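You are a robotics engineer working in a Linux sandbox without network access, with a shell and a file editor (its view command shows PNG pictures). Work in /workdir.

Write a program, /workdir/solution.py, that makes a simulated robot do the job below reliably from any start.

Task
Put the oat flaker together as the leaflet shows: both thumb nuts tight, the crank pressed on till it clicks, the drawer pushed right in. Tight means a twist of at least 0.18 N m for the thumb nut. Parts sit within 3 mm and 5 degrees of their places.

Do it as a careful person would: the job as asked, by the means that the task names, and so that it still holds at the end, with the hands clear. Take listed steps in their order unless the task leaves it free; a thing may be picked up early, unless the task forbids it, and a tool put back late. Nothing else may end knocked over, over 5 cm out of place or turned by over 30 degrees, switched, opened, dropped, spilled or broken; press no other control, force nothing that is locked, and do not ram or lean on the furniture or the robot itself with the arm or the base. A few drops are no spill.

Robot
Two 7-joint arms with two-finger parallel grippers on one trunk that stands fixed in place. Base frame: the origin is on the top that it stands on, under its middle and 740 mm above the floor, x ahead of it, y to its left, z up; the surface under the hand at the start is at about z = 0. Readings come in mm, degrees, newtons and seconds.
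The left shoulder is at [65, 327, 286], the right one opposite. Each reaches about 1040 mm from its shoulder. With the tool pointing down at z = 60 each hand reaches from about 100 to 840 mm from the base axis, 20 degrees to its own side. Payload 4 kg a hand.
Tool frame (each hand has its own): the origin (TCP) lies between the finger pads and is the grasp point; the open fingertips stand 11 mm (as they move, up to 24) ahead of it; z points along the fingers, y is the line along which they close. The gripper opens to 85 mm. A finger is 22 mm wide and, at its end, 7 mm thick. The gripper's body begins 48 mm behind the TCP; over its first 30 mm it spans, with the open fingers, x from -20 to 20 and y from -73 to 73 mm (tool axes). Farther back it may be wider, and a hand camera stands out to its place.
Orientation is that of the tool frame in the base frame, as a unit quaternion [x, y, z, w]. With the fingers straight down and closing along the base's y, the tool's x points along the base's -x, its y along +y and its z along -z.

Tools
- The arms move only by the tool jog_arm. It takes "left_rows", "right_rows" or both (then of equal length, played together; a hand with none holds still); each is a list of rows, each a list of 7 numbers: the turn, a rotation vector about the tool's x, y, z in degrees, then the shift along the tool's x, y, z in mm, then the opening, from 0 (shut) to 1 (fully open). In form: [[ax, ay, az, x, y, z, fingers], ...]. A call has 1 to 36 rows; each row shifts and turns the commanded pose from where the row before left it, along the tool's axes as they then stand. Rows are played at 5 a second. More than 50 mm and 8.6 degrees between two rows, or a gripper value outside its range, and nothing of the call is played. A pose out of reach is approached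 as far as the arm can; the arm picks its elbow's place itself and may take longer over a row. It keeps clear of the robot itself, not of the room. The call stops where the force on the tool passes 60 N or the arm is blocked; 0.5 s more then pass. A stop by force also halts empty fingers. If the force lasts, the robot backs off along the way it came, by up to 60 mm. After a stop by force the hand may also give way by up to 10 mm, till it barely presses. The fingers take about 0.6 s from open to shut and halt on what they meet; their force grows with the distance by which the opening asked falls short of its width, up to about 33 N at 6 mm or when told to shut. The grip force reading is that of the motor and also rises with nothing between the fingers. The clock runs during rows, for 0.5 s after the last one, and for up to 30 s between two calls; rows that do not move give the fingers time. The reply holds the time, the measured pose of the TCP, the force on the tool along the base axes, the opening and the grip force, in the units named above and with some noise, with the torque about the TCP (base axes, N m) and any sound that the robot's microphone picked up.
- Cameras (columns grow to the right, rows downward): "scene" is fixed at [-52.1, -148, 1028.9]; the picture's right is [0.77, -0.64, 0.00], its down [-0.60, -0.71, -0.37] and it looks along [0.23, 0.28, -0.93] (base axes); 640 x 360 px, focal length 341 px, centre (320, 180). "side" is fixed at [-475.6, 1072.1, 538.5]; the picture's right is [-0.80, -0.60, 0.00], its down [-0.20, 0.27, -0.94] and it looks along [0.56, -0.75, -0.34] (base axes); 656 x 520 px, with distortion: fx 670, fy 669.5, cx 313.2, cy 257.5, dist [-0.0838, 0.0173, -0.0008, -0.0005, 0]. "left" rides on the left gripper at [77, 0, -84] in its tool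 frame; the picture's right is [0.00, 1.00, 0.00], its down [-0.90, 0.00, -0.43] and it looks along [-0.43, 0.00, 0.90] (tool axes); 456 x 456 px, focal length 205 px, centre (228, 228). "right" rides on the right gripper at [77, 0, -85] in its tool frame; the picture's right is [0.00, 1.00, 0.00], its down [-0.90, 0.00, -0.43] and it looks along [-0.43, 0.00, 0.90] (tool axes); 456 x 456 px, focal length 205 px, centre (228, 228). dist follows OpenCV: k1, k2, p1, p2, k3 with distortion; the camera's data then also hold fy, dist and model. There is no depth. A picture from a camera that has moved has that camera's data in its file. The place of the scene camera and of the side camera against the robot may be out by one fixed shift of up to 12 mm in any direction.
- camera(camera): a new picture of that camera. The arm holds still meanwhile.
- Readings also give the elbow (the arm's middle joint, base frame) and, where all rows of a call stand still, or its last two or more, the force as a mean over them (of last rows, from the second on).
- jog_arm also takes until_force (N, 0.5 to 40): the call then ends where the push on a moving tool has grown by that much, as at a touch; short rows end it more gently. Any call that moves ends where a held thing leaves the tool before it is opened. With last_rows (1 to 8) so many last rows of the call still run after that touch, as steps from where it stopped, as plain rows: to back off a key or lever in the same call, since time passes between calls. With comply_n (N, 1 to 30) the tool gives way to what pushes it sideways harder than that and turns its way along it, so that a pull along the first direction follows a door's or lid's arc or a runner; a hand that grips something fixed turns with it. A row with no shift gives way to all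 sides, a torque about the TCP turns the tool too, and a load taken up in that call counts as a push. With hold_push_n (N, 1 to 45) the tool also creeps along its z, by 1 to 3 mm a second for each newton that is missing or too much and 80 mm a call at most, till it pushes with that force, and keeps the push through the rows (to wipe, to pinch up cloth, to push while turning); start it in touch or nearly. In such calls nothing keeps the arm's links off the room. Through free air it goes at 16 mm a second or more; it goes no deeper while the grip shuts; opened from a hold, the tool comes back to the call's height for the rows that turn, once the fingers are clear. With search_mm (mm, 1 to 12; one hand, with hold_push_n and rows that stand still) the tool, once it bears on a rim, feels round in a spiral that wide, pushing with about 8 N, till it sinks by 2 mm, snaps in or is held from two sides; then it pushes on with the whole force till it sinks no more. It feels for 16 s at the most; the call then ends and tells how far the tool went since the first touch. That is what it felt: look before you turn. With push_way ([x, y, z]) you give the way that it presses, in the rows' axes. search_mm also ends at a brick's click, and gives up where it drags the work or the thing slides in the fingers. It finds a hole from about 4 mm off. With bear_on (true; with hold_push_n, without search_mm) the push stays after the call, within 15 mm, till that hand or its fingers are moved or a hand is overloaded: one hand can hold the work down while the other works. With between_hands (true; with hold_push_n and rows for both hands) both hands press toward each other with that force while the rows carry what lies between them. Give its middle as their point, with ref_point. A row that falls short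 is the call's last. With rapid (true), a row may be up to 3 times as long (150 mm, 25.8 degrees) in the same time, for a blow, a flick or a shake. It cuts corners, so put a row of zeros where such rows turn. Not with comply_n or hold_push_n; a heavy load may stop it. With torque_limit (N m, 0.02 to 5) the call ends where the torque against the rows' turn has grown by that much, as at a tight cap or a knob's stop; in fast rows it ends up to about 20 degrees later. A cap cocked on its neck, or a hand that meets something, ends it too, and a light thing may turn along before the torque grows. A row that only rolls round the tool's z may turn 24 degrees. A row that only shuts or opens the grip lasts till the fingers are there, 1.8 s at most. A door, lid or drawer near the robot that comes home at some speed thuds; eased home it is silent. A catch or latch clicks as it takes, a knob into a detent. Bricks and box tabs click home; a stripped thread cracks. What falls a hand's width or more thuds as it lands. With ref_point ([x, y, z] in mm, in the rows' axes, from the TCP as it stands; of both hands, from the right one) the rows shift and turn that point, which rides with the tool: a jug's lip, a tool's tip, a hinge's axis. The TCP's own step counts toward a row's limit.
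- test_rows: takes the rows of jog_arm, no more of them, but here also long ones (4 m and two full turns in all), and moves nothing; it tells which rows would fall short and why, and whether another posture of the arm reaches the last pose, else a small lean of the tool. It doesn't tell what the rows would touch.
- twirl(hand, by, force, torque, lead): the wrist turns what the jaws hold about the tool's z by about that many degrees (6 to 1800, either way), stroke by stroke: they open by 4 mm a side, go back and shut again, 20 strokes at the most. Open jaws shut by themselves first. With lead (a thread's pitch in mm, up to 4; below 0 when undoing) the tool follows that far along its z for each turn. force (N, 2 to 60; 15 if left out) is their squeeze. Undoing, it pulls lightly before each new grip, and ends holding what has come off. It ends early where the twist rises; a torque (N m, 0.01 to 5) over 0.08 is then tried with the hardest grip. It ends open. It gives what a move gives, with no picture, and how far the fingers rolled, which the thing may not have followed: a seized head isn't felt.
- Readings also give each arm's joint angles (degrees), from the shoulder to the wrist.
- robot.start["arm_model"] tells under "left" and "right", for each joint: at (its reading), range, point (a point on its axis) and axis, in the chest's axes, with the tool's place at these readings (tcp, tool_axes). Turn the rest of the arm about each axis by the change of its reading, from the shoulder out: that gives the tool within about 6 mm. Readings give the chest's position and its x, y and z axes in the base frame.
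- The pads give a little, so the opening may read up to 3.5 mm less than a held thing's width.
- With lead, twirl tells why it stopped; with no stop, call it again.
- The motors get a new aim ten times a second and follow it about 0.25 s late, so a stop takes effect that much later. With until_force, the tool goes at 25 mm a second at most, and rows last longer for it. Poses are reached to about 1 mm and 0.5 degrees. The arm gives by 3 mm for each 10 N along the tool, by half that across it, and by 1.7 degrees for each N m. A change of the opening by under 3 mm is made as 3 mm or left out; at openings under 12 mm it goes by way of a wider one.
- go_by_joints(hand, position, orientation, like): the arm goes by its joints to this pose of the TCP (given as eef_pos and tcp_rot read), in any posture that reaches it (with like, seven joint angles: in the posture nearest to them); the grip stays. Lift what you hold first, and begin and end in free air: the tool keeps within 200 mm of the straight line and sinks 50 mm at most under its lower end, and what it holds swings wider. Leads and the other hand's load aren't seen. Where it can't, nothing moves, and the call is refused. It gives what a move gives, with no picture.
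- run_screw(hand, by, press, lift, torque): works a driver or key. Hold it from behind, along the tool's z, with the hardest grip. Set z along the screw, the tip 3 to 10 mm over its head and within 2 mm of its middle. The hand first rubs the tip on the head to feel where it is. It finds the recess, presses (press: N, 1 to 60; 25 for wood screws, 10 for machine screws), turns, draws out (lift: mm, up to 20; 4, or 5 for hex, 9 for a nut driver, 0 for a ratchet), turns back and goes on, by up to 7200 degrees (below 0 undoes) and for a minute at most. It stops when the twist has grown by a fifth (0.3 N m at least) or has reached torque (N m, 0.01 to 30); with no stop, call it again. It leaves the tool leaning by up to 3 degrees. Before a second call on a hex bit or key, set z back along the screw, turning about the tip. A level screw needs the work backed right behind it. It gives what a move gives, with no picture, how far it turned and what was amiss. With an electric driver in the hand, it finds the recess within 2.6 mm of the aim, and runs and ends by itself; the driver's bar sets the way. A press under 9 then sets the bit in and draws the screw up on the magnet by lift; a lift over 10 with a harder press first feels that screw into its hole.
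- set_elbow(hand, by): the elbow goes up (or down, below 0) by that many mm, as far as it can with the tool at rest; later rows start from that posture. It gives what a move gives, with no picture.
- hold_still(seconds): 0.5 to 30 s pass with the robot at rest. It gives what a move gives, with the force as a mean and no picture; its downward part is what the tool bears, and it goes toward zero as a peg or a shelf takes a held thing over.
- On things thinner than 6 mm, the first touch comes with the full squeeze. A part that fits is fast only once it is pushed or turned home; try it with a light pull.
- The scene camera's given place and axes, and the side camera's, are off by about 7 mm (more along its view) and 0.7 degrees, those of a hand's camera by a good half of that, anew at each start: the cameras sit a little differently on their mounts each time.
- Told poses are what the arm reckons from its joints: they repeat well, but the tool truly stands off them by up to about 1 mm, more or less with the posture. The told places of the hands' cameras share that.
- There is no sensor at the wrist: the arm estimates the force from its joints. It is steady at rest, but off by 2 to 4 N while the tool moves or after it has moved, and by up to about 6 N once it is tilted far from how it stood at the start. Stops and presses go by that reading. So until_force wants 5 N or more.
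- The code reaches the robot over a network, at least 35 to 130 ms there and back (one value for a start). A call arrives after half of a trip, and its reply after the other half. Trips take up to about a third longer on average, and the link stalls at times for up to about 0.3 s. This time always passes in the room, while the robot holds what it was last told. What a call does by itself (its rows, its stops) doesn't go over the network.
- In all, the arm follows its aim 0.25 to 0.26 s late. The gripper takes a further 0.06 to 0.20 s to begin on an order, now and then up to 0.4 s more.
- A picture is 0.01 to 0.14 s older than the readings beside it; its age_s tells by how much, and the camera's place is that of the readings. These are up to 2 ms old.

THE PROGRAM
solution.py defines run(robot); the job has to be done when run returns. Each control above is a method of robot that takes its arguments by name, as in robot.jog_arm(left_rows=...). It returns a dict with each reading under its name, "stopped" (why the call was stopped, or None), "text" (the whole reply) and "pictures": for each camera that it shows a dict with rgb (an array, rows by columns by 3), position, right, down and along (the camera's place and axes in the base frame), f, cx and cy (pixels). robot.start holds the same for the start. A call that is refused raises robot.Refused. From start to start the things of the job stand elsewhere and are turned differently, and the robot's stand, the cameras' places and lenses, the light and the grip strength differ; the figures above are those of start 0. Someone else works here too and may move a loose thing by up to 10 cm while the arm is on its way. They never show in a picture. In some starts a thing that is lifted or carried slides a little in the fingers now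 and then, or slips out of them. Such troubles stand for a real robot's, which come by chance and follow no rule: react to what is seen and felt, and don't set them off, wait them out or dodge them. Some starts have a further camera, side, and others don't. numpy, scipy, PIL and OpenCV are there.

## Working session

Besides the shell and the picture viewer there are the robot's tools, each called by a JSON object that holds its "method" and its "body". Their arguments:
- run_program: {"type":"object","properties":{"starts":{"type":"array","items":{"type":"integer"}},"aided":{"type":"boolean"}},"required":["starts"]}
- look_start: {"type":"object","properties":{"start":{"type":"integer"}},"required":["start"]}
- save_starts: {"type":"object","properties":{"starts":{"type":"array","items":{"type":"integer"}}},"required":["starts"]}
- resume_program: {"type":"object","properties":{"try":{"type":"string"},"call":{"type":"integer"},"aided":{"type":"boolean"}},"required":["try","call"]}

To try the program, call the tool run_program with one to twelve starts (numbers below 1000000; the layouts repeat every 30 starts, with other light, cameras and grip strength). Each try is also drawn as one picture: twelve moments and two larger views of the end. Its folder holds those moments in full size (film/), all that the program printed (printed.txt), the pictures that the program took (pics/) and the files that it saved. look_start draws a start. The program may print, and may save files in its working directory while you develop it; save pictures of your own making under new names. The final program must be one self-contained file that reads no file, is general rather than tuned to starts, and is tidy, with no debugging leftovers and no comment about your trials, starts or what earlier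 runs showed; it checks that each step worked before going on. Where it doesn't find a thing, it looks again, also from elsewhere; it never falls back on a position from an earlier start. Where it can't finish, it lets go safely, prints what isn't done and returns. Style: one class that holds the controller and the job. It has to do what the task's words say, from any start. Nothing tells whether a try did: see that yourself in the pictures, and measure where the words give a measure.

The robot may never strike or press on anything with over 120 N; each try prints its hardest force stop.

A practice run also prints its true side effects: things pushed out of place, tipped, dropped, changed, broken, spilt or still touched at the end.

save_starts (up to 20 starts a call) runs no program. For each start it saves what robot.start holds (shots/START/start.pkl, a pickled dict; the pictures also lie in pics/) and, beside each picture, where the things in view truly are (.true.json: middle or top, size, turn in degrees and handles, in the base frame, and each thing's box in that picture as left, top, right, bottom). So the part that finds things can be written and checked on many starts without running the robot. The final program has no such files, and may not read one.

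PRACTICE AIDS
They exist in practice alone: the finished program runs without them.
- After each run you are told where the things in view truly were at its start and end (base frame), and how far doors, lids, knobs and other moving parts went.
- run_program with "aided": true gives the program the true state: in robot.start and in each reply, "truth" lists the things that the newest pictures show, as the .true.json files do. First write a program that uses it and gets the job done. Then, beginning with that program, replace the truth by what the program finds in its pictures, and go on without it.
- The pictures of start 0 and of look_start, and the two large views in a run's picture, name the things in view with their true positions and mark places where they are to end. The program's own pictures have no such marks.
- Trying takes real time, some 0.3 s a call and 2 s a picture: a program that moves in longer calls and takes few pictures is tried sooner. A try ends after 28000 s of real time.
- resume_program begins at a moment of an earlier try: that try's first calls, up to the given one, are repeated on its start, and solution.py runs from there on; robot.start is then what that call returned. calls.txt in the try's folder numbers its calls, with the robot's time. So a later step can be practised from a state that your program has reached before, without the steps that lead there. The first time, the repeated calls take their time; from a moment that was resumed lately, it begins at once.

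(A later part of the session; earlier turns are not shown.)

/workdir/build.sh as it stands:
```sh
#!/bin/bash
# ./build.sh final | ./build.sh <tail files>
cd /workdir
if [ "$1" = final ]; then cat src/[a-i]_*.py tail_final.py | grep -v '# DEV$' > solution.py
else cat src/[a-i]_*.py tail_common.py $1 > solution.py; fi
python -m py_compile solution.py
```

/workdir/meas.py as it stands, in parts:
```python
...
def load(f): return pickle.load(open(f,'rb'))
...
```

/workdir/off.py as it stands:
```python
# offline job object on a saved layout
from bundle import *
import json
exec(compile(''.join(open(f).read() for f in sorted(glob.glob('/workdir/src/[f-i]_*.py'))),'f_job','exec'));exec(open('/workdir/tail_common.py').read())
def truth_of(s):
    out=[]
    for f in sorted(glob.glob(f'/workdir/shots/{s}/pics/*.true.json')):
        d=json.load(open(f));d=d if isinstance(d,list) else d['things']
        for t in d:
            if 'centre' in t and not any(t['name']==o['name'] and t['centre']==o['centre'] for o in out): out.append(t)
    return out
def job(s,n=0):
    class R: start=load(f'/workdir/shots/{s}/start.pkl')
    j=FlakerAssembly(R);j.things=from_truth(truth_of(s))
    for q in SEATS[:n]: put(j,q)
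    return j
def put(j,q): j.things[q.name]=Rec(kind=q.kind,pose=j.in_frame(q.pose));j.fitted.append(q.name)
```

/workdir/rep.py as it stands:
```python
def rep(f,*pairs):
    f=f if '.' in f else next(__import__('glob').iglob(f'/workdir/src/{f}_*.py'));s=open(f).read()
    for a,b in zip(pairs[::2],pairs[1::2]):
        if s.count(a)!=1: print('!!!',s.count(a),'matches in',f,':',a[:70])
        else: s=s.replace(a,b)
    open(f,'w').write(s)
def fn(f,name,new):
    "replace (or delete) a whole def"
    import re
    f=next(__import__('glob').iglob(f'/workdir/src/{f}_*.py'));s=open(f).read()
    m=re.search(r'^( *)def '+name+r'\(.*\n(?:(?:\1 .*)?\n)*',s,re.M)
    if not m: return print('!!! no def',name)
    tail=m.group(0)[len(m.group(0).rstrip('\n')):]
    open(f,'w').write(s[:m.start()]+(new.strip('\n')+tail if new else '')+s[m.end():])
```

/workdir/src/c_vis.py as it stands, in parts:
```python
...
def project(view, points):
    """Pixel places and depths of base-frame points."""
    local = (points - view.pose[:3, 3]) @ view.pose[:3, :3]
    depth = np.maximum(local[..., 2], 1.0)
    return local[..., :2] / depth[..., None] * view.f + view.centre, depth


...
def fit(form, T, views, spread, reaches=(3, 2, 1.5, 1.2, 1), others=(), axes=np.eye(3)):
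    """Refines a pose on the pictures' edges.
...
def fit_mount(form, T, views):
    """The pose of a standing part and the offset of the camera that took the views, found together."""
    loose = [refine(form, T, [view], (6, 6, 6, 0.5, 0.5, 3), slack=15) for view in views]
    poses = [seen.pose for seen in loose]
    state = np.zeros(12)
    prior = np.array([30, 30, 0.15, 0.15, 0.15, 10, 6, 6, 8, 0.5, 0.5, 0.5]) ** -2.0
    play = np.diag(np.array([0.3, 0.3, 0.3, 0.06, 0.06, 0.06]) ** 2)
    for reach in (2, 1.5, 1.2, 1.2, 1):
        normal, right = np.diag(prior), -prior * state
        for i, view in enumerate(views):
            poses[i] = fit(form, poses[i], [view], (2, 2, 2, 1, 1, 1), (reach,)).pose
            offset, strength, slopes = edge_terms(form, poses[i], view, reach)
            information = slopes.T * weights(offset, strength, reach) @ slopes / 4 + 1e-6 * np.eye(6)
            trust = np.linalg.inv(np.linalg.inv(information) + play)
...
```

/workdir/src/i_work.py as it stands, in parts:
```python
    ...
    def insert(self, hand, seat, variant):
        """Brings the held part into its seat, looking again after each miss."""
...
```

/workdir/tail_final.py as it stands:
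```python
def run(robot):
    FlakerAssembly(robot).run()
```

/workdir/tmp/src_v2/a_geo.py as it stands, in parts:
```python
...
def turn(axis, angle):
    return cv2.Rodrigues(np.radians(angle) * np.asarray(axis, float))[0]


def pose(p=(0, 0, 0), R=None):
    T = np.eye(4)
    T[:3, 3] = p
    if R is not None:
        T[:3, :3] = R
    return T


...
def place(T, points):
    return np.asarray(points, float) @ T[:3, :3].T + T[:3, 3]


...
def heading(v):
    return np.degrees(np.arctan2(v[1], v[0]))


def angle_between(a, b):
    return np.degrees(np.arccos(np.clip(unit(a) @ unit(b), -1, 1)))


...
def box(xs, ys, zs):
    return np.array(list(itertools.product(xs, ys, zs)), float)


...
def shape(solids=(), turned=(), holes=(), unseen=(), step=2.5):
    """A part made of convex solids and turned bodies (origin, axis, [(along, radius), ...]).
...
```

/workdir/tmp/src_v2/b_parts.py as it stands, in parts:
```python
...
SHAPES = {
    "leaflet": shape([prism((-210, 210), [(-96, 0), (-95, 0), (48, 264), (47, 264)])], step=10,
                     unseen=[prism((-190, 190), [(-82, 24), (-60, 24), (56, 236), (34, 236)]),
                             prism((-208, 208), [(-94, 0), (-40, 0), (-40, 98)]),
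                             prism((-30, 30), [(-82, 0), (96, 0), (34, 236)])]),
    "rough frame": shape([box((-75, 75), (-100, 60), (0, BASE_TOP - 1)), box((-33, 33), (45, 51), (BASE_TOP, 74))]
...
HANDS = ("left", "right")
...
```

{"method": "run_program", "body": {"starts": [237,239,241,242,253,260,262,263,267,268], "aided": true}}

```text
start 237: the program ran to its end; ended at 1403 s after 590 calls; force stops 0; side effects: none; picture: runs/046_start237/film.png
truly, at the start (base frame, mm): oat flaker frame middle [228.0, 260.0, 78.0], turned -110.0 degrees; short roller middle [260.0, 540.0, 28.0], turned -7.0 degrees; long roller middle [199.0, 533.0, 28.0], turned -7.0 degrees; bearing block middle [194.0, 95.0, 15.0], turned 115.0 degrees; bearing block middle [284.0, 406.0, 23.0], turned 175.0 degrees; roller cover middle [139.0, 545.0, 21.0], turned -97.0 degrees; oat hopper middle [272.0, 10.0, 39.0], turned 7.0 degrees; oat drawer middle [89.0, -179.0, 31.0], turned 174.0 degrees; thumb nut middle [96.0, -69.0, 17.0], turned -96.0 degrees; thumb nut middle [155.0, -76.0, 17.0], turned -96.0 degrees; flaker crank middle [189.0, -193.0, 19.0], turned -102.0 degrees; oat flaker leaflet middle [478.0, 336.0, 133.0], turned -91.0 degrees; hopper board middle [147.0, -150.0, 9.0], turned -96.0 degrees; roller board middle [196.0, 503.0, 16.0], turned -97.0 degrees
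truly, at the end (base frame, mm): oat flaker frame middle [261.0, 218.0, 78.0], turned -83.0 degrees; short roller middle [299.0, 221.0, 100.0], turned -173.0 degrees; long roller middle [264.0, 205.0, 100.0], turned -173.0 degrees; bearing block middle [286.0, 178.0, 119.0], turned 98.0 degrees; bearing block middle [276.0, 261.0, 119.0], turned 97.0 degrees; roller cover middle [282.0, 220.0, 137.0], turned 98.0 degrees; oat hopper middle [281.0, 220.0, 171.0], turned 14.0 degrees; oat drawer middle [269.0, 219.0, 37.0], turned -82.0 degrees; thumb nut middle [287.0, 179.0, 148.0], turned -100.0 degrees; thumb nut middle [276.0, 262.0, 148.0], turned -162.0 degrees; flaker crank middle [274.0, 125.0, 70.0], turned 7.0 degrees; roller board middle [196.0, 503.0, 16.0], turned -97.0 degrees; oat flaker leaflet middle [478.0, 336.0, 133.0], turned -91.0 degrees
[990s v83] Setback with the hopper: the hopper is not where it was
[1207s v111] Setback with the drawer: the drawer slipped out of the fingers
[1386s v128] The oat flaker is assembled.
real 4002 cpu 116

start 239: the program ran to its end; ended at 1241 s after 493 calls; force stops 0; side effects: none; picture: runs/046_start239/film.png
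truly, at the start (base frame, mm): oat flaker frame middle [304.0, 133.0, 78.0], turned -95.0 degrees; short roller middle [353.0, 408.0, 28.0], turned 0.0 degrees; long roller middle [293.0, 395.0, 28.0], turned 0.0 degrees; bearing block middle [246.0, 286.0, 23.0], turned -90.0 degrees; bearing block middle [328.0, 295.0, 23.0], turned 110.0 degrees; roller cover middle [232.0, 399.0, 21.0], turned -90.0 degrees; oat hopper middle [520.0, -47.0, 39.0], turned 177.0 degrees; oat drawer middle [257.0, -329.0, 31.0], turned -179.0 degrees; thumb nut middle [250.0, -219.0, 17.0], turned -89.0 degrees; thumb nut middle [310.0, -218.0, 17.0], turned -89.0 degrees; flaker crank middle [358.0, -330.0, 19.0], turned -95.0 degrees; oat flaker leaflet middle [568.0, 225.0, 133.0], turned -91.0 degrees; roller board middle [293.0, 364.0, 16.0], turned -90.0 degrees; hopper board middle [311.0, -293.0, 9.0], turned -89.0 degrees
truly, at the end (base frame, mm): oat flaker frame middle [306.0, 136.0, 78.0], turned -94.0 degrees; short roller middle [344.0, 133.0, 100.0], turned -4.0 degrees; long roller middle [306.0, 123.0, 100.0], turned 176.0 degrees; bearing block middle [323.0, 92.0, 119.0], turned -94.0 degrees; bearing block middle [329.0, 176.0, 119.0], turned 85.0 degrees; roller cover middle [325.0, 134.0, 137.0], turned -95.0 degrees; oat hopper middle [326.0, 134.0, 171.0], turned -153.0 degrees; oat drawer middle [313.0, 134.0, 37.0], turned -94.0 degrees; thumb nut middle [322.0, 93.0, 148.0], turned -139.0 degrees; thumb nut middle [329.0, 176.0, 148.0], turned -114.0 degrees; flaker crank middle [299.0, 43.0, 70.0], turned -4.0 degrees; roller board middle [293.0, 364.0, 16.0], turned -90.0 degrees
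[1093s v90] Setback with the drawer: the drawer slipped out of the fingers
[1231s v107] The oat flaker is assembled.
real 3734 cpu 103

start 241: the program ran to its end; ended at 1424 s after 607 calls; force stops 0; side effects: none; picture: runs/046_start241/film.png
truly, at the start (base frame, mm): oat flaker frame middle [263.0, 30.0, 78.0], turned -101.0 degrees; short roller middle [291.0, 328.0, 28.0], turned -6.0 degrees; long roller middle [230.0, 320.0, 28.0], turned -6.0 degrees; bearing block middle [173.0, 217.0, 23.0], turned -96.0 degrees; bearing block middle [378.0, 171.0, 15.0], turned -149.0 degrees; roller cover middle [170.0, 331.0, 21.0], turned -96.0 degrees; oat hopper middle [217.0, -121.0, 39.0], turned -94.0 degrees; oat drawer middle [169.0, -414.0, 31.0], turned 175.0 degrees; thumb nut middle [174.0, -304.0, 17.0], turned -95.0 degrees; thumb nut middle [234.0, -310.0, 17.0], turned -95.0 degrees; flaker crank middle [270.0, -426.0, 19.0], turned -100.0 degrees; oat flaker leaflet middle [526.0, 158.0, 133.0], turned -92.0 degrees; hopper board middle [227.0, -384.0, 9.0], turned -95.0 degrees; roller board middle [228.0, 290.0, 16.0], turned -96.0 degrees
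truly, at the end (base frame, mm): oat flaker frame middle [265.0, 34.0, 78.0], turned -110.0 degrees; short roller middle [301.0, 22.0, 100.0], turned -20.0 degrees; long roller middle [262.0, 22.0, 100.0], turned 160.0 degrees; bearing block middle [298.0, 67.0, 119.0], turned -110.0 degrees; bearing block middle [269.0, -12.0, 119.0], turned -110.0 degrees; roller cover middle [285.0, 27.0, 137.0], turned -110.0 degrees; oat hopper middle [285.0, 27.0, 171.0], turned -111.0 degrees; oat drawer middle [273.0, 34.0, 37.0], turned -110.0 degrees; thumb nut middle [269.0, -12.0, 148.0], turned -128.0 degrees; thumb nut middle [299.0, 67.0, 148.0], turned -105.0 degrees; flaker crank middle [234.0, -54.0, 70.0], turned -20.0 degrees; hopper board middle [227.0, -384.0, 9.0], turned -95.0 degrees
truly, parts that move: arepa press lid turns from 0 (shut) to 110 (open) degrees: 110 at the start, 110 to 110 on the way, 110 at the end
[1065s v90] Setback with the crank: the crank slipped out of the fingers
[1215s v108] Setback with the drawer: the drawer slipped out of the fingers
[1262s v114] Setback with the drawer: the drawer slipped out of the fingers
[1408s v131] The oat flaker is assembled.
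real 4157 cpu 135

start 242: the program ran to its end; ended at 1207 s after 483 calls; force stops 0; side effects: none; picture: runs/046_start242/film.png
truly, at the start (base frame, mm): oat flaker frame middle [320.0, 114.0, 78.0], turned -102.0 degrees; short roller middle [348.0, 404.0, 28.0], turned 3.0 degrees; long roller middle [288.0, 387.0, 28.0], turned 3.0 degrees; bearing block middle [247.0, 276.0, 23.0], turned -87.0 degrees; bearing block middle [400.0, 304.0, 19.0], turned -110.0 degrees; roller cover middle [227.0, 389.0, 21.0], turned -87.0 degrees; oat hopper middle [416.0, -75.0, 39.0], turned 46.0 degrees; oat drawer middle [244.0, -340.0, 31.0], turned -174.0 degrees; thumb nut middle [227.0, -231.0, 17.0], turned -84.0 degrees; thumb nut middle [287.0, -225.0, 17.0], turned -84.0 degrees; flaker crank middle [344.0, -332.0, 19.0], turned -89.0 degrees; oat flaker leaflet middle [556.0, 245.0, 133.0], turned -89.0 degrees; roller board middle [291.0, 357.0, 16.0], turned -87.0 degrees; hopper board middle [295.0, -299.0, 9.0], turned -84.0 degrees
truly, at the end (base frame, mm): oat flaker frame middle [320.0, 114.0, 78.0], turned -102.0 degrees; short roller middle [358.0, 106.0, 100.0], turned -12.0 degrees; long roller middle [319.0, 101.0, 100.0], turned 168.0 degrees; bearing block middle [349.0, 151.0, 119.0], turned -102.0 degrees; bearing block middle [330.0, 69.0, 119.0], turned -102.0 degrees; roller cover middle [340.0, 110.0, 137.0], turned -102.0 degrees; oat hopper middle [340.0, 109.0, 171.0], turned 65.0 degrees; oat drawer middle [327.0, 112.0, 37.0], turned -102.0 degrees; thumb nut middle [349.0, 151.0, 148.0], turned 4.0 degrees; thumb nut middle [331.0, 69.0, 148.0], turned -118.0 degrees; flaker crank middle [301.0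, 22.0, 70.0], turned -12.0 degrees
[1191s v105] The oat flaker is assembled.
real 3596 cpu 98

start 253: the program ran to its end; ended at 1281 s after 523 calls; force stops 0; side effects: none; picture: runs/046_start253/film.png
truly, at the start (base frame, mm): oat flaker frame middle [314.0, 111.0, 78.0], turned -82.0 degrees; short roller middle [364.0, 376.0, 28.0], turned -2.0 degrees; long roller middle [303.0, 364.0, 28.0], turned -2.0 degrees; bearing block middle [203.0, 258.0, 19.0], turned -78.0 degrees; bearing block middle [447.0, 270.0, 15.0], turned -4.0 degrees; roller cover middle [242.0, 370.0, 21.0], turned -92.0 degrees; oat hopper middle [436.0, -360.0, 39.0], turned -170.0 degrees; oat drawer middle [204.0, -334.0, 31.0], turned -180.0 degrees; thumb nut middle [199.0, -224.0, 17.0], turned -90.0 degrees; thumb nut middle [259.0, -224.0, 17.0], turned -90.0 degrees; flaker crank middle [305.0, -337.0, 19.0], turned -95.0 degrees; oat flaker leaflet middle [557.0, 269.0, 133.0], turned -93.0 degrees; hopper board middle [259.0, -299.0, 9.0], turned -90.0 degrees; roller board middle [303.0, 333.0, 16.0], turned -92.0 degrees
truly, at the end (base frame, mm): oat flaker frame middle [314.0, 111.0, 78.0], turned -82.0 degrees; short roller middle [353.0, 115.0, 100.0], turned 8.0 degrees; long roller middle [317.0, 98.0, 100.0], turned -172.0 degrees; bearing block middle [328.0, 156.0, 119.0], turned -82.0 degrees; bearing block middle [339.0, 72.0, 119.0], turned 97.0 degrees; roller cover middle [335.0, 114.0, 137.0], turned -82.0 degrees; oat hopper middle [334.0, 113.0, 171.0], turned -162.0 degrees; oat drawer middle [321.0, 111.0, 37.0], turned -82.0 degrees; thumb nut middle [328.0, 155.0, 148.0], turned -159.0 degrees; thumb nut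 middle [340.0, 72.0, 148.0], turned -126.0 degrees; flaker crank middle [327.0, 18.0, 70.0], turned 8.0 degrees
[1264s v110] The oat flaker is assembled.
real 3684 cpu 108

start 260: the program ran to its end; ended at 1234 s after 512 calls; force stops 0; side effects: none; picture: runs/046_start260/film.png
truly, at the start (base frame, mm): oat flaker frame middle [247.0, 284.0, 78.0], turned -73.0 degrees; short roller middle [276.0, 566.0, 28.0], turned 5.0 degrees; long roller middle [218.0, 546.0, 28.0], turned 5.0 degrees; bearing block middle [106.0, 482.0, 15.0], turned -171.0 degrees; bearing block middle [315.0, 458.0, 23.0], turned 32.0 degrees; roller cover middle [156.0, 545.0, 21.0], turned -85.0 degrees; oat hopper middle [7.0, -123.0, 39.0], turned -157.0 degrees; oat drawer middle [205.0, -173.0, 31.0], turned -175.0 degrees; thumb nut middle [190.0, -64.0, 17.0], turned -85.0 degrees; thumb nut middle [250.0, -59.0, 17.0], turned -85.0 degrees; flaker crank middle [305.0, -168.0, 19.0], turned -91.0 degrees; oat flaker leaflet middle [483.0, 468.0, 133.0], turned -76.0 degrees; hopper board middle [256.0, -134.0, 9.0], turned -85.0 degrees; roller board middle [221.0, 516.0, 16.0], turned -85.0 degrees
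truly, at the end (base frame, mm): oat flaker frame middle [252.0, 279.0, 78.0], turned -55.0 degrees; short roller middle [283.0, 301.0, 100.0], turned 35.0 degrees; long roller middle [261.0, 269.0, 100.0], turned -145.0 degrees; bearing block middle [245.0, 325.0, 119.0], turned 125.0 degrees; bearing block middle [292.0, 256.0, 119.0], turned -56.0 degrees; roller cover middle [268.0, 290.0, 137.0], turned 125.0 degrees; oat hopper middle [268.0, 290.0, 171.0], turned -156.0 degrees; oat drawer middle [259.0, 282.0, 37.0], turned -55.0 degrees; thumb nut middle [292.0, 255.0, 148.0], turned -126.0 degrees; thumb nut middle [245.0, 325.0, 148.0], turned -127.0 degrees; flaker crank middle [306.0, 202.0, 70.0], turned 35.0 degrees; oat flaker leaflet middle [483.0, 468.0, 133.0], turned -76.0 degrees; roller board middle [220.0, 516.0, 16.0], turned -85.0 degrees
[1225s v112] The oat flaker is assembled.
real 3702 cpu 102

start 262: the program ran to its end; ended at 1266 s after 556 calls; force stops 0; side effects: none; picture: runs/046_start262/film.png
truly, at the start (base frame, mm): oat flaker frame middle [260.0, 81.0, 78.0], turned -72.0 degrees; short roller middle [319.0, 355.0, 28.0], turned 1.0 degrees; long roller middle [260.0, 340.0, 28.0], turned 1.0 degrees; bearing block middle [215.0, 230.0, 23.0], turned -89.0 degrees; bearing block middle [374.0, 222.0, 19.0], turned -94.0 degrees; roller cover middle [198.0, 343.0, 21.0], turned -89.0 degrees; oat hopper middle [489.0, -50.0, 39.0], turned 72.0 degrees; oat drawer middle [198.0, -377.0, 31.0], turned -179.0 degrees; thumb nut middle [191.0, -267.0, 17.0], turned -89.0 degrees; thumb nut middle [251.0, -266.0, 17.0], turned -89.0 degrees; flaker crank middle [299.0, -378.0, 19.0], turned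 -94.0 degrees; oat flaker leaflet middle [546.0, 245.0, 133.0], turned -86.0 degrees; roller board middle [261.0, 309.0, 16.0], turned -89.0 degrees; hopper board middle [252.0, -341.0, 9.0], turned -89.0 degrees
truly, at the end (base frame, mm): oat flaker frame middle [275.0, 79.0, 78.0], turned -63.0 degrees; short roller middle [309.0, 97.0, 100.0], turned 27.0 degrees; long roller middle [282.0, 68.0, 100.0], turned -153.0 degrees; bearing block middle [274.0, 125.0, 119.0], turned -62.0 degrees; bearing block middle [312.0, 50.0, 119.0], turned -62.0 degrees; roller cover middle [294.0, 88.0, 137.0], turned -63.0 degrees; oat hopper middle [293.0, 87.0, 171.0], turned 99.0 degrees; oat drawer middle [282.0, 82.0, 37.0], turned -63.0 degrees; thumb nut middle [312.0, 51.0, 148.0], turned -116.0 degrees; thumb nut middle [273.0, 125.0, 148.0], turned -133.0 degrees; flaker crank middle [319.0, -4.0, 70.0], turned 27.0 degrees; arepa press middle [332.0, 855.0, 180.0], turned -89.0 degrees; dish cloth middle [92.0, 823.0, 162.0], its own corners [[14.0, 891.0, 161.0], [15.0, 887.0, 163.0], [166.0, 890.0, 162.0], [165.0, 891.0, 161.0]], 52% lying open
truly, parts that move: arepa press lid turns from 0 (shut) to 110 (open) degrees: 110 at the start, 110 to 110 on the way, 110 at the end
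[1094s v103] Setback with the drawer: the drawer is not where it was
[1253s v122] The oat flaker is assembled.
real 3859 cpu 114

start 263: the program ran to its end; ended at 1249 s after 524 calls; force stops 0; side effects: none; picture: runs/046_start263/film.png
truly, at the start (base frame, mm): oat flaker frame middle [252.0, 59.0, 78.0], turned -98.0 degrees; short roller middle [303.0, 334.0, 28.0], turned 5.0 degrees; long roller middle [245.0, 315.0, 28.0], turned 5.0 degrees; bearing block middle [207.0, 203.0, 23.0], turned -85.0 degrees; bearing block middle [382.0, 39.0, 15.0], turned -170.0 degrees; roller cover middle [183.0, 314.0, 21.0], turned -85.0 degrees; oat hopper middle [508.0, -162.0, 39.0], turned -158.0 degrees; oat drawer middle [230.0, -404.0, 31.0], turned -175.0 degrees; thumb nut middle [216.0, -295.0, 17.0], turned -85.0 degrees; thumb nut middle [275.0, -290.0, 17.0], turned -85.0 degrees; flaker crank middle [331.0, -399.0, 19.0], turned -91.0 degrees; oat flaker leaflet middle [538.0, 221.0, 133.0], turned -87.0 degrees; hopper board middle [282.0, -365.0, 9.0], turned -85.0 degrees
truly, at the end (base frame, mm): oat flaker frame middle [253.0, 63.0, 78.0], turned -107.0 degrees; short roller middle [290.0, 52.0, 100.0], turned -17.0 degrees; long roller middle [251.0, 50.0, 100.0], turned 163.0 degrees; bearing block middle [285.0, 97.0, 119.0], turned -107.0 degrees; bearing block middle [260.0, 17.0, 119.0], turned -107.0 degrees; roller cover middle [272.0, 57.0, 137.0], turned -107.0 degrees; oat hopper middle [272.0, 56.0, 171.0], turned -150.0 degrees; oat drawer middle [260.0, 60.0, 37.0], turned -107.0 degrees; thumb nut middle [260.0, 17.0, 148.0], turned -124.0 degrees; thumb nut middle [284.0, 97.0, 148.0], turned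 -1.0 degrees; flaker crank middle [227.0, -27.0, 70.0], turned -17.0 degrees; arepa press lid middle [453.0, 849.0, 330.0], turned to 110.0 degrees (shut 0.0, open 110.0); arepa press middle [284.0, 835.0, 180.0], turned -85.0 degrees; dish cloth middle [46.0, 786.0, 162.0], its own corners [[-36.0, 849.0, 161.0], [-35.0, 846.0, 163.0], [115.0, 858.0, 162.0], [114.0, 859.0, 161.0]], 52% lying open
truly, parts that move: arepa press lid turns from 0 (shut) to 110 (open) degrees: 110 at the start, 110 to 110 on the way, 110 at the end
[1233s v116] The oat flaker is assembled.
real 3846 cpu 105

start 267: the program ran to its end; ended at 1279 s after 531 calls; force stops 0; side effects: none; picture: runs/046_start267/film.png
truly, at the start (base frame, mm): oat flaker frame middle [228.0, 260.0, 78.0], turned -110.0 degrees; short roller middle [260.0, 540.0, 28.0], turned -7.0 degrees; long roller middle [199.0, 533.0, 28.0], turned -7.0 degrees; bearing block middle [194.0, 95.0, 15.0], turned 115.0 degrees; bearing block middle [284.0, 406.0, 23.0], turned 175.0 degrees; roller cover middle [139.0, 545.0, 21.0], turned -97.0 degrees; oat hopper middle [272.0, 10.0, 39.0], turned 7.0 degrees; oat drawer middle [89.0, -179.0, 31.0], turned 174.0 degrees; thumb nut middle [96.0, -69.0, 17.0], turned -96.0 degrees; thumb nut middle [155.0, -76.0, 17.0], turned -96.0 degrees; flaker crank middle [189.0, -193.0, 19.0], turned -102.0 degrees; oat flaker leaflet middle [478.0, 336.0, 133.0], turned -91.0 degrees; roller board middle [196.0, 503.0, 16.0], turned -97.0 degrees
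truly, at the end (base frame, mm): oat flaker frame middle [261.0, 220.0, 78.0], turned -83.0 degrees; short roller middle [300.0, 224.0, 100.0], turned -173.0 degrees; long roller middle [265.0, 208.0, 100.0], turned -173.0 degrees; bearing block middle [276.0, 265.0, 119.0], turned 97.0 degrees; bearing block middle [287.0, 180.0, 119.0], turned 98.0 degrees; roller cover middle [282.0, 223.0, 137.0], turned 97.0 degrees; oat hopper middle [281.0, 223.0, 171.0], turned 18.0 degrees; oat drawer middle [269.0, 220.0, 37.0], turned -83.0 degrees; thumb nut middle [287.0, 181.0, 148.0], turned -106.0 degrees; thumb nut middle [276.0, 264.0, 148.0], turned -166.0 degrees; flaker crank middle [273.0, 127.0, 70.0], turned 7.0 degrees; roller board middle [196.0, 503.0, 16.0], turned -97.0 degrees; oat flaker leaflet middle [478.0, 336.0, 133.0], turned -91.0 degrees
[1262s v114] The oat flaker is assembled.
real 3723 cpu 109

start 268: the program ran to its end; ended at 1193 s after 503 calls; force stops 0; side effects: none; picture: runs/046_start268/film.png
truly, at the start (base frame, mm): oat flaker frame middle [312.0, 65.0, 78.0], turned -103.0 degrees; short roller middle [393.0, 341.0, 28.0], turned -5.0 degrees; long roller middle [332.0, 332.0, 28.0], turned -5.0 degrees; bearing block middle [276.0, 227.0, 23.0], turned -95.0 degrees; bearing block middle [370.0, 219.0, 23.0], turned -95.0 degrees; roller cover middle [271.0, 341.0, 21.0], turned -95.0 degrees; oat hopper middle [456.0, -103.0, 39.0], turned 104.0 degrees; oat drawer middle [237.0, -397.0, 31.0], turned -180.0 degrees; thumb nut middle [231.0, -287.0, 17.0], turned -90.0 degrees; thumb nut middle [291.0, -286.0, 17.0], turned -90.0 degrees; flaker crank middle [338.0, -399.0, 19.0], turned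 -95.0 degrees; oat flaker leaflet middle [606.0, 210.0, 133.0], turned -94.0 degrees; hopper board middle [291.0, -361.0, 9.0], turned -90.0 degrees; roller board middle [330.0, 301.0, 16.0], turned -95.0 degrees
truly, at the end (base frame, mm): oat flaker frame middle [313.0, 68.0, 78.0], turned -102.0 degrees; short roller middle [351.0, 60.0, 100.0], turned -12.0 degrees; long roller middle [312.0, 54.0, 100.0], turned 168.0 degrees; bearing block middle [324.0, 23.0, 119.0], turned -102.0 degrees; bearing block middle [341.0, 105.0, 119.0], turned -102.0 degrees; roller cover middle [332.0, 64.0, 137.0], turned -102.0 degrees; oat hopper middle [332.0, 63.0, 171.0], turned 153.0 degrees; oat drawer middle [320.0, 67.0, 37.0], turned -102.0 degrees; thumb nut middle [324.0, 22.0, 148.0], turned 1.0 degrees; thumb nut middle [341.0, 105.0, 148.0], turned 0.0 degrees; flaker crank middle [295.0, -24.0, 70.0], turned -12.0 degrees; dish cloth middle [200.0, 817.0, 162.0], its own corners [[125.0, 889.0, 161.0], [126.0, 885.0, 163.0], [277.0, 880.0, 162.0], [276.0, 881.0, 161.0]], 52% lying open; arepa press middle [441.0, 836.0, 180.0], turned -92.0 degrees
truly, parts that move: arepa press lid turns from 0 (shut) to 110 (open) degrees: 110 at the start, 110 to 110 on the way, 110 at the end
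[1176s v108] The oat flaker is assembled.
real 3692 cpu 101
```

```bash
cd /workdir; grep -h "^picked" runs/046_start241/log.txt runs/046_start237/log.txt runs/046_start242/log.txt | cut -c1-70; for s in 237 239 241; do echo == $s; grep -B4 -A3 "  slip" runs/046_start$s/log.txt | cut -c1-190; done; grep -h " camera " runs/046*/log.txt
```

```text
picked frame left lean 0 width 24.0 35.8 [ 27.7  25.  -27.2 119.7  17.
picked short roller left lean 0 width 35.6 35.6 [ 17.6  31.6  21.5 134
picked long roller left lean 0 width 35.6 35.9 [ -8.3  35.2 -13.1 133.
picked left block right lean 0 width 18.0 35.7 [ 68.   51.  -20.   80.
picked right block left lean 0 width 18.0 36.1 [ 30.2  32.6   5.6 123.
picked cover left lean -45 width 52.0 36.2 [-63.1  48.   -1.9 137.3 -2
picked left nut right lean -20 width 27.6 35.9 [  9.3  32.8   5.9 136.
picked right nut left lean -10 width 27.6 35.2 [ 74.   60.6  -0.9  57.
picked hopper right lean -10 width 58.0 35.5 [ 19.3  32.7 -39.1 128.3 
picked crank right lean 20 width 4.8 33.5 [  -1.7   35.3   18.9  129.4
picked crank right lean 20 width 4.8 33.4 [  -0.1   34.5   17.5  132.2
picked drawer right lean -36 width 62.0 35.5 [-59.5  38.9  13.9 140.6 
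picked drawer right lean -36 width 62.0 36.2 [-57.2  39.2  -7.8 139.7 
picked drawer left lean -10 width 62.0 35.9 [ 55.   58.1 -38.   74.5  
picked frame left lean -10 width 24.0 34.2 [  3.2  17.2 -34.1 134.3  1
picked short roller left lean -10 width 36.0 33.1 [-43.1  32.1  12.8 1
picked long roller left lean -10 width 35.6 33.6 [-28.4  34.2  -0.5 13
picked left block left lean -20 width 18.0 33.9 [-42.6  30.   -5.1 134
picked right block right lean 0 width 18.4 34.0 [ 48.2  46.2 -37.5 104
picked cover left lean -10 width 52.0 33.8 [-60.5  30.8  15.8 137.  -2
picked left nut right lean -10 width 27.6 33.4 [ 33.2  37.5 -37.3 131.
picked right nut left lean -10 width 28.0 33.7 [ 52.5  47.9 -41.1 106.
picked hopper left lean 0 width 57.2 33.8 [ 35.8  34.3 -28.6 116.3  27
picked crank right lean 30 width 4.8 31.1 [  9.4  40.1 -21.1 130.2  -4
picked drawer left lean 10 width 62.0 34.0 [ 52.3  50.7 -51.5 107.4  6
picked drawer right lean 0 width 62.0 33.7 [ 27.   42.7 -23.8 104.5  2
picked drawer right lean 0 width 62.0 33.9 [ 30.2  42.7 -25.1 104.8  2
picked short roller left lean 0 width 35.5 42.9 [-15.1  28.9  -0.8 133
picked long roller left lean 0 width 35.5 43.3 [-39.3  35.2 -33.7 131.
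picked left block left lean -20 width 18.0 42.9 [ -7.7  32.6 -22.2 132
picked right block left lean -10 width 18.0 42.9 [-10.7  38.4 -24.4 11
picked cover left lean -30 width 52.1 42.8 [-58.   37.4  -4.4 139.5 -3
picked left nut right lean -20 width 27.6 43.4 [ 14.1  36.2 -22.1 131.
picked right nut right lean -10 width 27.1 43.1 [ 21.6  31.1  -3.  131
picked hopper right lean 0 width 58.1 42.6 [ 32.5  35.4  -4.6 106.1   
picked crank right lean 20 width 4.8 40.4 [  28.6   43.1   37.2  117.8
picked drawer left lean 10 width 61.9 42.4 [ 56.1  62.5 -40.3  65.3  4
picked drawer right lean 0 width 61.9 43.0 [ 14.8  44.9 -19.4  97.1  1
== 237
  held [-0.17  0.11  1.09  0.31  0.71  0.03] 0.55 212 [v109] err [-0.3  0.1  1.8] tilt 1.1/1
== plan drawer [('right', 0.2, 0), None] 1171.0
  lying drawer [ 0.59 -1.8   1.79 -0.03  0.07  0.03] 0.57 of 0.64 [v111] err [-0.3 -0.9  2.1] tilt 0.4/0
picked drawer right lean 0 width 62.0 33.7 [ 27.   42.7 -23.8 104.5  26.4  38.3  54. ]
  slip stopped in row 5 (right hand): the held thing left the tool; the commanded pose is now the measured one 50.4 [324.5  36.5  88.7]
Setback with the drawer: the drawer slipped out of the fingers
  stock drawer 0.56 [v115] err [-0.1 -0.4  2. ] tilt 0.2/0
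== plan drawer [('right', 0.2, 0), None] 1236.1
== 239
  seat crank [ 1.45 -0.2   1.33] 0.6 900 [v88] err [-0.9 -0.4 -1.5] tilt 89.9/90
== plan drawer [('right', 4.7, -30), None] 1060.4
  lying drawer [ 0.51 -0.7  -0.56  0.03  0.07  0.01] 0.71 of 0.74 [v90] err [ 0.3 -0.3 -1.7] tilt 0.1/0
picked drawer right lean -30 width 62.1 35.7 [ 22.6  38.5 -27.1 139.9  55.9  45.8 -10.8]
  slip stopped in row 5 (right hand): the held thing left the tool; the commanded pose is now the measured one 50.3 [ 242.5 -215.4   83.9]
Setback with the drawer: the drawer slipped out of the fingers
  stock one board 0.78 [v94] err [  0.7   0.3 -11.7] tilt 0.3/0
  stock drawer 0.78 [v94] err [ 0.2 -0.3 -1.3] tilt 0.2/0
== 241
  seat hopper [-0.22 -1.11 -0.5 ] 0.8 309 [v88] err [0.8 1.1 1.2] tilt 0.1/0
== plan crank [('right', 2.5, 20), None] 1045.4
  lying crank [-1.19  1.41  0.7  -0.45 -0.4  -0.08] 0.75 of 0.67 [v90] err [ 0.6 -0.2  0.6] tilt 89.3/90
picked crank right lean 20 width 4.8 33.5 [  -1.7   35.3   18.9  129.4   -9.3   36.2 -157.5]
  slip stopped in row 5 (right hand): the held thing left the tool; the commanded pose is now the measured one 0.0 [ 270.9 -394.9   97.5]
Setback with the crank: the crank slipped out of the fingers
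  stock other board 0.7 [v94] err [  1.   -0.6 -10.8] tilt 0.2/0
  stock drawer 0.77 [v94] err [ 1.  -0.8 -0.4] tilt 0.2/0
--
  seat crank [0.71 0.27 0.4 ] 0.71 897 [v106] err [-0.4  1.1 -0.6] tilt 90.2/90
== plan drawer [None, ('right', 5.9, -36)] 1189.8
  lying drawer [-0.72  0.28 -0.59  0.23  0.15 -0.04] 0.66 of 0.77 [v108] err [ 0.4 -0.6 -1. ] tilt 0.1/0
picked drawer right lean -36 width 62.0 35.5 [-59.5  38.9  13.9 140.6 -33.3  41.6  11. ]
  slip stopped in row 7 (right hand): the held thing left the tool; the commanded pose is now the measured one 50.0 [ 245.2 -304.3   84. ]
Setback with the drawer: the drawer slipped out of the fingers
  stock other board 0.83 [v112] err [  0.9  -0.4 -10.7] tilt 0.1/0
  stock drawer 0.8 [v112] err [ 0.7  0.  -0. ] tilt 0.2/0
== plan drawer [('left', 11.9, 0), ('right', 5.8, -36)] 1232.8
  lying drawer [-0.79 -0.19 -1.03  0.2   0.16  0.08] 0.67 of 0.8 [v114] err [-0.  -0.2 -1. ] tilt 0.1/0
picked drawer right lean -36 width 62.0 36.2 [-57.2  39.2  -7.8 139.7 -24.8  35.2  -8.8]
  slip stopped in row 8 (right hand): the held thing left the tool; the commanded pose is now the measured one 50.0 [ 295.1 -243.1   83.6]
Setback with the drawer: the drawer slipped out of the fingers
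  stock other board 0.67 [v118] err [  0.7  -0.8 -10.7] tilt 0.3/0
  stock drawer 0.72 [v118] err [ 1.1 -0.  -0.6] tilt 7.7/8
left camera [-1.34  0.09  6.21  0.31  0.03  0.09] frame [246.51 253.55   2.76] 0.52 6
right camera [ 1.89  1.88 -0.49 -0.2  -0.04 -0.35] frame [246.69 252.55   2.73] 0.61 4
left camera [-1.56 -0.81  6.5   0.13  0.08  0.03] frame [280.5  219.32   2.25] 0.56 6
left camera [-0.56  0.58 -4.71 -0.11 -0.2  -0.34] frame [323.58 131.17  -0.9 ] 0.63 6
right camera [ -0.32  -2.94 -10.83   0.05  -0.18   0.07] frame [323.91 131.82  -0.87] 0.74 6
left camera [ 0.34  2.26  0.87  0.19 -0.23  0.01] frame [282.4   24.8    0.19] 0.74 6
right camera [ 1.23  3.64  6.04 -0.09 -0.01  0.01] frame [282.79  26.94   0.19] 0.73 6
left camera [ 0.36  2.14  1.01  0.18 -0.22  0.02] frame [283.36  26.26   0.  ] 0.76 6
left camera [-2.56  2.49  1.87 -0.01 -0.21 -0.1 ] frame [339.14 110.24   2.04] 0.64 6
right camera [ 3.27  0.24  4.32 -0.13 -0.16 -0.2 ] frame [338.49 109.66   1.96] 0.68 6
left camera [-2.35  5.33  2.18  0.1  -0.17 -0.2 ] frame [332.92 113.32   2.31] 0.67 6
right camera [-6.45 -0.28  7.11  0.3  -0.03  0.11] frame [333.55 113.38   2.25] 0.63 6
left camera [-0.9  -2.36 -3.6   0.17  0.1   0.07] frame [266.38 288.8   -2.28] 0.66 6
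right camera [-0.24  1.47 -1.78 -0.01 -0.2  -0.09] frame [265.85 289.31  -2.28] 0.75 4
left camera [-0.92 -2.79 -2.74  0.21  0.01  0.16] frame [268.66 289.31  -3.43] 0.59 6
left camera [ 0.78 -0.79 -0.31  0.56 -0.05 -0.14] frame [280.34  86.86  -2.71] 0.62 6
right camera [ 2.62 -2.3   6.34 -0.13  0.43  0.13] frame [279.32  86.98  -2.65] 0.66 6
left camera [ 0.51 -0.71 -0.35  0.61  0.02 -0.2 ] frame [294.89  85.84  -2.6 ] 0.68 6
left camera [ 3.17 -2.56  1.58 -0.07  0.04 -0.04] frame [271.73  55.51  -2.5 ] 0.73 6
right camera [ 0.59 -2.37 -2.27 -0.1   0.11 -0.16] frame [271.66  56.09  -2.45] 0.62 6
left camera [ 3.17 -2.44  1.61 -0.07 -0.04 -0.  ] frame [272.26  55.69  -2.26] 0.74 6
left camera [ 1.39  0.53 -3.53  0.25  0.15  0.02] frame [246.96 252.61  -0.7 ] 0.77 6
right camera [-1.04  2.73  6.71  0.36  0.02 -0.02] frame [246.31 252.81  -0.68] 0.73 4
left camera [ 1.16  0.21 -3.07  0.23  0.21 -0.08] frame [280.85 219.25  -1.2 ] 0.78 6
left camera [-0.45  2.14  0.69  0.02  0.05  0.03] frame [331.12  61.82  -1.81] 0.68 6
right camera [-1.63 -2.13 -4.29  0.21 -0.19  0.05] frame [330.76  61.98  -1.77] 0.69 6
```

```bash
cd /workdir && grep -h -o "the [a-z ]* slipped" runs/0[34]*/printed.txt | sort | uniq -c; for r in 032 034 035 039 040 041 044 046; do echo -n "$r: "; for d in runs/${r}_*; do echo -n "$(grep -c slipped $d/printed.txt) "; done; echo; done
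```

```text
      2 the cover slipped
      6 the crank slipped
     13 the drawer slipped
      3 the hopper slipped
      2 the left block slipped
      8 the left nut slipped
      2 the right block slipped
      3 the right nut slipped
032: 0 0 1 0 0 1 0 0 0 0 
034: 1 5 1 0 0 0 0 0 0 0 
035: 0 2 0 0 0 0 2 0 0 1 
039: 2 2 0 0 1 1 0 0 0 0 
040: 0 0 3 0 0 2 0 3 1 0 
041: 0 0 0 0 0 0 0 0 1 0 
044: 0 0 0 0 1 0 2 0 0 1 
046: 1 1 3 0 0 0 0 0 0 0 
```

```bash
cd /workdir && python - <<'EOF'
from rep import *
rep('c','''    state = np.zeros(12)
    prior = np.array([30, 30, 0.15,''','''    T, state = pose(T[:3, 3] * (X + Y), turn(Z, heading(T[:3, 0]))), np.zeros(12)
    prior = np.array([30, 30, 0.3,''')
EOF
cat > tmp/z6.py <<'EOF'
import sys,re;sys.path.insert(0,'/workdir')
from off import *
pads=shape([box((-11,11),(s*42.6,s*49.6),(-26,11)) for s in(-1,1)],step=1.5)
rows=[]
for run in sorted(glob.glob('runs/046*')+glob.glob('runs/041*')):
    D=[load(f'{run}/v{i:03d}.pkl') for i in range(1,33)]
    F=next(d for d in D if 'frame' in d['things'])['things']['frame']['pose']
    tr=next(t for d in D for t in d['truth'] if t['name']=='oat flaker frame')
    for h in HANDS:
        V=[]
        for d in D:
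            if d['hand']==h and 'frame' in d['things']:
                v=Rec(**d['view']);v.field=None;v.pose=v.told
                if abs(project(v,place(F,(0,0,110)))[0]-(228,200)).max()<20: V.append(v)
        T,M,sc=fit_mount(SHAPES['frame'],F,V[:6]);F=T
        for v in V: v.free=np.ones_like(v.free);v.pose=inv(v.tool)@v.told@M
        f=max((fit(pads,pose((0,0,z)),V,(2,2,2,.01,.01,.01)) for z in(-2,0,2)),key=lambda f:f.score)
        rows.append([T[2,3],*f.pose[:3,3],sc,*(place(T,(0,-20,78))-tr['centre'])[:2],angle_between(T[:3,2],Z)]);print(run[5:],h,len(V),np.array(rows[-1]),flush=True)
R=np.array(rows);print(R.mean(0),R.std(0),np.polyfit(R[:,0],R[:,3],1),np.corrcoef(R[:,0],R[:,3])[0,1])
EOF
timeout 570 python tmp/z6.py
```

```text
041_start220 left 6 [ 0.06 -0.15  0.1  -0.39  0.8  -0.86  0.19  0.06]
041_start220 right 6 [-0.05 -0.01  0.11 -0.25  0.77 -1.37  0.47  0.04]
041_start221 left 6 [-0.04 -0.21  0.22 -0.3   0.75 -0.06 -0.57  0.03]
041_start221 right 6 [-0.1  -0.37 -0.12 -0.58  0.72 -0.58 -1.11  0.09]
041_start222 left 6 [-0.24 -0.2  -0.08 -0.63  0.72 -0.12 -0.28  0.08]
041_start222 right 6 [ 0.03  0.23  0.19 -0.58  0.7   0.02 -0.06  0.05]
041_start223 left 6 [ 0.03  0.06 -0.09 -0.58  0.69 -0.59 -0.21  0.08]
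041_start223 right 6 [-0.03  0.34 -0.28 -0.62  0.64 -0.14 -0.61  0.06]
041_start224 left 6 [-0.07  0.05  0.15 -0.95  0.66 -0.87 -0.69  0.16]
041_start224 right 6 [-0.13 -0.18  0.1  -1.39  0.77 -0.64 -0.13  0.12]
041_start225 left 6 [-0.11  0.16 -0.04 -0.28  0.76  0.57  0.43  0.06]
041_start225 right 6 [-0.02 -0.2   0.01 -0.35  0.76  1.32  0.44  0.15]
041_start226 left 6 [-0.    0.14  0.47 -0.7   0.7  -0.27 -0.36  0.01]
041_start226 right 6 [ 0.02 -0.1  -0.05 -0.55  0.77  0.57 -0.73  0.07]
041_start227 left 6 [-0.02  0.05  0.2  -0.71  0.76 -0.65  0.09  0.05]
041_start227 right 6 [-0.07  0.21 -0.13 -0.45  0.66 -0.26 -0.03  0.04]
041_start228 left 6 [ 0.05 -0.05  0.31 -0.7   0.7  -1.28  0.03  0.11]
041_start228 right 6 [-0.05  0.18 -0.12 -0.24  0.67 -0.51  0.95  0.12]
041_start229 left 6 [-0.05  0.09  0.09 -0.49  0.79 -0.04 -0.16  0.04]
041_start229 right 6 [-0.04  0.37  0.18 -1.4   0.69  0.31  0.04  0.05]
046_start237 left 6 [-0.    0.11  0.   -1.08  0.59 -0.69  0.27  0.05]
046_start237 right 4 [-0.02  0.2   0.21 -0.68  0.66 -0.3  -0.24  0.04]
046_start239 left 6 [-0.05  0.22  0.03 -1.09  0.63 -0.13 -0.07  0.03]
046_start239 right 6 [-0.    0.1   0.11 -0.03  0.76  0.05  0.41  0.07]
046_start241 left 6 [-0.11 -0.11  0.27 -0.06  0.75 -0.38 -1.49  0.06]
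046_start241 right 6 [ 0.01  0.1   0.16 -0.03  0.74  0.04  0.63  0.07]
046_start242 left 6 [-0.13 -0.14 -0.03 -1.02  0.74 -0.24  0.39  0.06]
046_start242 right 6 [-0.13 -0.2  -0.01 -0.4   0.78 -0.97 -0.05  0.01]
046_start253 left 6 [-0.07 -0.16 -0.02 -0.69  0.76 -0.54 -0.34  0.05]
046_start253 right 6 [ 0.04  0.17  0.21 -0.57  0.67 -0.06 -0.41  0.09]
046_start260 left 6 [ 0.05  0.18  0.36 -0.21  0.73  0.2  -1.08  0.08]
046_start260 right 4 [-0.07 -0.55 -0.16 -0.65  0.73 -0.36 -0.78  0.04]
046_start262 left 6 [ 0.06  0.23 -0.2   0.02  0.73  0.85 -0.4   0.12]
046_start262 right 6 [-0.09  0.07  0.07 -0.63  0.7   0.04 -0.33  0.07]
046_start263 left 6 [-0.03 -0.11  0.2  -0.32  0.79 -0.26 -0.62  0.14]
046_start263 right 6 [-0.05  0.22  0.13 -0.64  0.66 -0.22 -0.06  0.08]
046_start267 left 6 [-0.01  0.1   0.12 -0.15  0.78  0.07 -0.5   0.06]
046_start267 right 4 [ 0.04  0.09  0.16 -0.42  0.75 -0.53 -0.31  0.05]
046_start268 left 6 [-0.03 -0.13  0.15 -0.59  0.71 -0.51  1.29  0.12]
046_start268 right 6 [-0.04  0.2  -0.09 -0.34  0.72 -0.78  1.1   0.12]
[-0.04  0.02  0.07 -0.54  0.72 -0.26 -0.12  0.07] [0.06 0.19 0.16 0.33 0.05 0.53 0.57 0.04] [ 1.35 -0.49] 0.25288125636711933
```

```bash
cd /workdir && ./build.sh final && python lint.py; awk 'length>120' solution.py; grep -n "DEV\|truth\|open(" solution.py; cp solution.py tmp/final_v3.py; wc -l solution.py; diff tmp/final_v2.py solution.py
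```

```text
unused def __init__
unused method __init__
551:def is_open(view, uv):
566:    keep = is_open(view, uv) & (depth > 25) & (np.linalg.norm(run, axis=1) > 0.25 * view.f / depth)
793:    showing = [view for view in views if project(view, point)[1] > 60 and is_open(view, project(view, point)[0])]
813:        pixels.append(sample(view.image, uv[None])[0, is_open(view, uv)])
1999 solution.py
698,699c698,699
<     state = np.zeros(12)
<     prior = np.array([30, 30, 0.7, 0.15, 0.15, 10, 6, 6, 8, 0.5, 0.5, 0.5]) ** -2.0
---
>     T, state = pose(T[:3, 3] * (X + Y), turn(Z, heading(T[:3, 0]))), np.zeros(12)
>     prior = np.array([30, 30, 0.3, 0.15, 0.15, 10, 6, 6, 8, 0.5, 0.5, 0.5]) ** -2.0
908a909
> FIRM_GRIP = 12  # by so much the opening asked falls short of a held part's width
1004c1005
<         """Keeps track of a held part, and tells if it is gone."""
---
>         """Keeps track of a held part; if it is gone, opens the fingers so that they do not snag it."""
1006,1009c1007,1010
<         if arm.held:
<             name = arm.held.name
<             self.things[name].pose = self.tool(hand) @ arm.held.grip
<             if "left the tool" in (self.reading["stopped"] or "") or self.width(hand) < 0.5 * arm.held.width:
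---
>         held = arm.held
>         if held:
>             self.things[held.name].pose = self.tool(hand) @ held.grip
>             if "left the tool" in (self.reading["stopped"] or "") or self.width(hand) < (held.width + arm.opening) / 2:
1011c1012,1013
<                 raise Trouble(f"the {name} slipped out of the fingers")
---
>                 self.set_fingers(hand, held.width + 8)
>                 raise Trouble(f"the {held.name} slipped out of the fingers")
1589,1591c1591,1598
<         """The least move of the frame that gets the drawer's way clear of the robot, or None."""
<         def spare(T, thing):
<             return clearance(SHAPES[thing.kind].body, place(inv(thing.pose) @ T, SHAPES["rough frame"].points)).min()
---
>         """A small move of the frame that gets the drawer's way clear of the robot and crowds nothing, or None."""
>         def spare(T):
>             points = SHAPES["rough frame"].points
>             return np.array([clearance(SHAPES[thing.kind].body, place(inv(thing.pose) @ T, points)).min()
>                              for thing in self.others("frame")])
> 
>         def size(step):
>             return np.linalg.norm(step * (1, 1, 1, 1, 1, 1.2)) / 8
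1593c1600,1601
<         start = self.things["frame"].pose
---
>         start, best = self.things["frame"].pose, Rec(cost=np.inf)
>         wanted = np.minimum(spare(start) - 1, 15)
1595c1603
<         for step in sorted(steps, key=lambda step: np.linalg.norm(step * (1, 1, 1, 1, 1, 1.2))):
---
>         for step in sorted(filter(size, steps), key=size):
1597,1602c1605,1611
<             crowds = any(spare(goal, t) < min(spare(start, t) - 1, 15) for t in self.others("frame"))
<             handy = not crowds and self.drawer_effort(goal) < 2.5
<             option = handy and self.plan("frame", [(goal, 0)], [0 * Z, FRAME_LIFT * Z], 21)
<             if option:
<                 return option
<         return None
---
>             crowding = np.max(wanted - spare(goal), initial=0)
>             cost = size(step) + crowding / 3
>             if crowding < 9 and cost < best.cost:
>                 cost += 1.5 * max(self.drawer_effort(goal) - 2, 0)
>                 option = cost < best.cost and self.plan("frame", [(goal, cost)], [0 * Z, FRAME_LIFT * Z], 21)
>                 best = option if option and option.cost < best.cost else best
>         return best if np.isfinite(best.cost) else None
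1628c1637
<         self.set_fingers(hand, 0)
---
>         self.set_fingers(hand, max(grasp.width - FIRM_GRIP, 0))
1634,1635c1643,1645
<         arm.held = Rec(name=name, grip=inv(self.tool(hand)) @ thing.pose, width=self.width(hand), lay=thing.pose)
<         arm.held.grip[1, 3] = inv(grasp.relative)[1, 3]
---
>         grip = inv(self.tool(hand)) @ thing.pose
>         grip[1, 3] = inv(grasp.relative)[1, 3]
>         arm.held = Rec(name=name, grip=grip, first_grip=grip, width=self.width(hand), lay=thing.pose)
1657a1668,1676
>     def laying(self, hand, goal):
>         """The tool pose that brings the held part down at a goal, making up for its slide if there is room to."""
>         held = self.arms[hand].held
>         tool = goal @ inv(held.grip)
>         if self.hand_room([tool], held.width, (held.name,)) < -2:
>             tool = goal @ inv(held.first_grip)
>         wanted, lowest = (corners(KINDS[held.name], T)[:, 2].min() for T in (goal, tool @ held.grip))
>         return shifted(tool, (wanted - lowest) * Z)
> 
1660,1661c1679
<         arm = self.arms[hand]
<         self.travel(hand, shifted(goal @ inv(arm.held.grip), 25 * Z))
---
>         self.travel(hand, shifted(self.laying(hand, goal), 25 * Z))
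1663c1681
<         tool = goal @ inv(arm.held.grip)
---
>         tool = self.laying(hand, goal)
1674c1692
<             tool = goal @ inv(held.grip)
---
>             tool = self.laying(hand, goal)
1682c1700,1701
<         option = self.drawer_effort(self.things["frame"].pose) > 4.5 and self.plan_frame_shift()
---
>         jostled = [shifted(self.things["frame"].pose, by) for by in grid((-3, 3), (-3, 3), [0])]
>         option = max(map(self.drawer_effort, jostled)) > 4.5 and self.plan_frame_shift()
1710a1730,1731
>             if apart(arm.held.first_grip, arm.held.grip)[1] > 20:
>                 raise Trouble(f"the {seat.name} has turned too far in the fingers")
```

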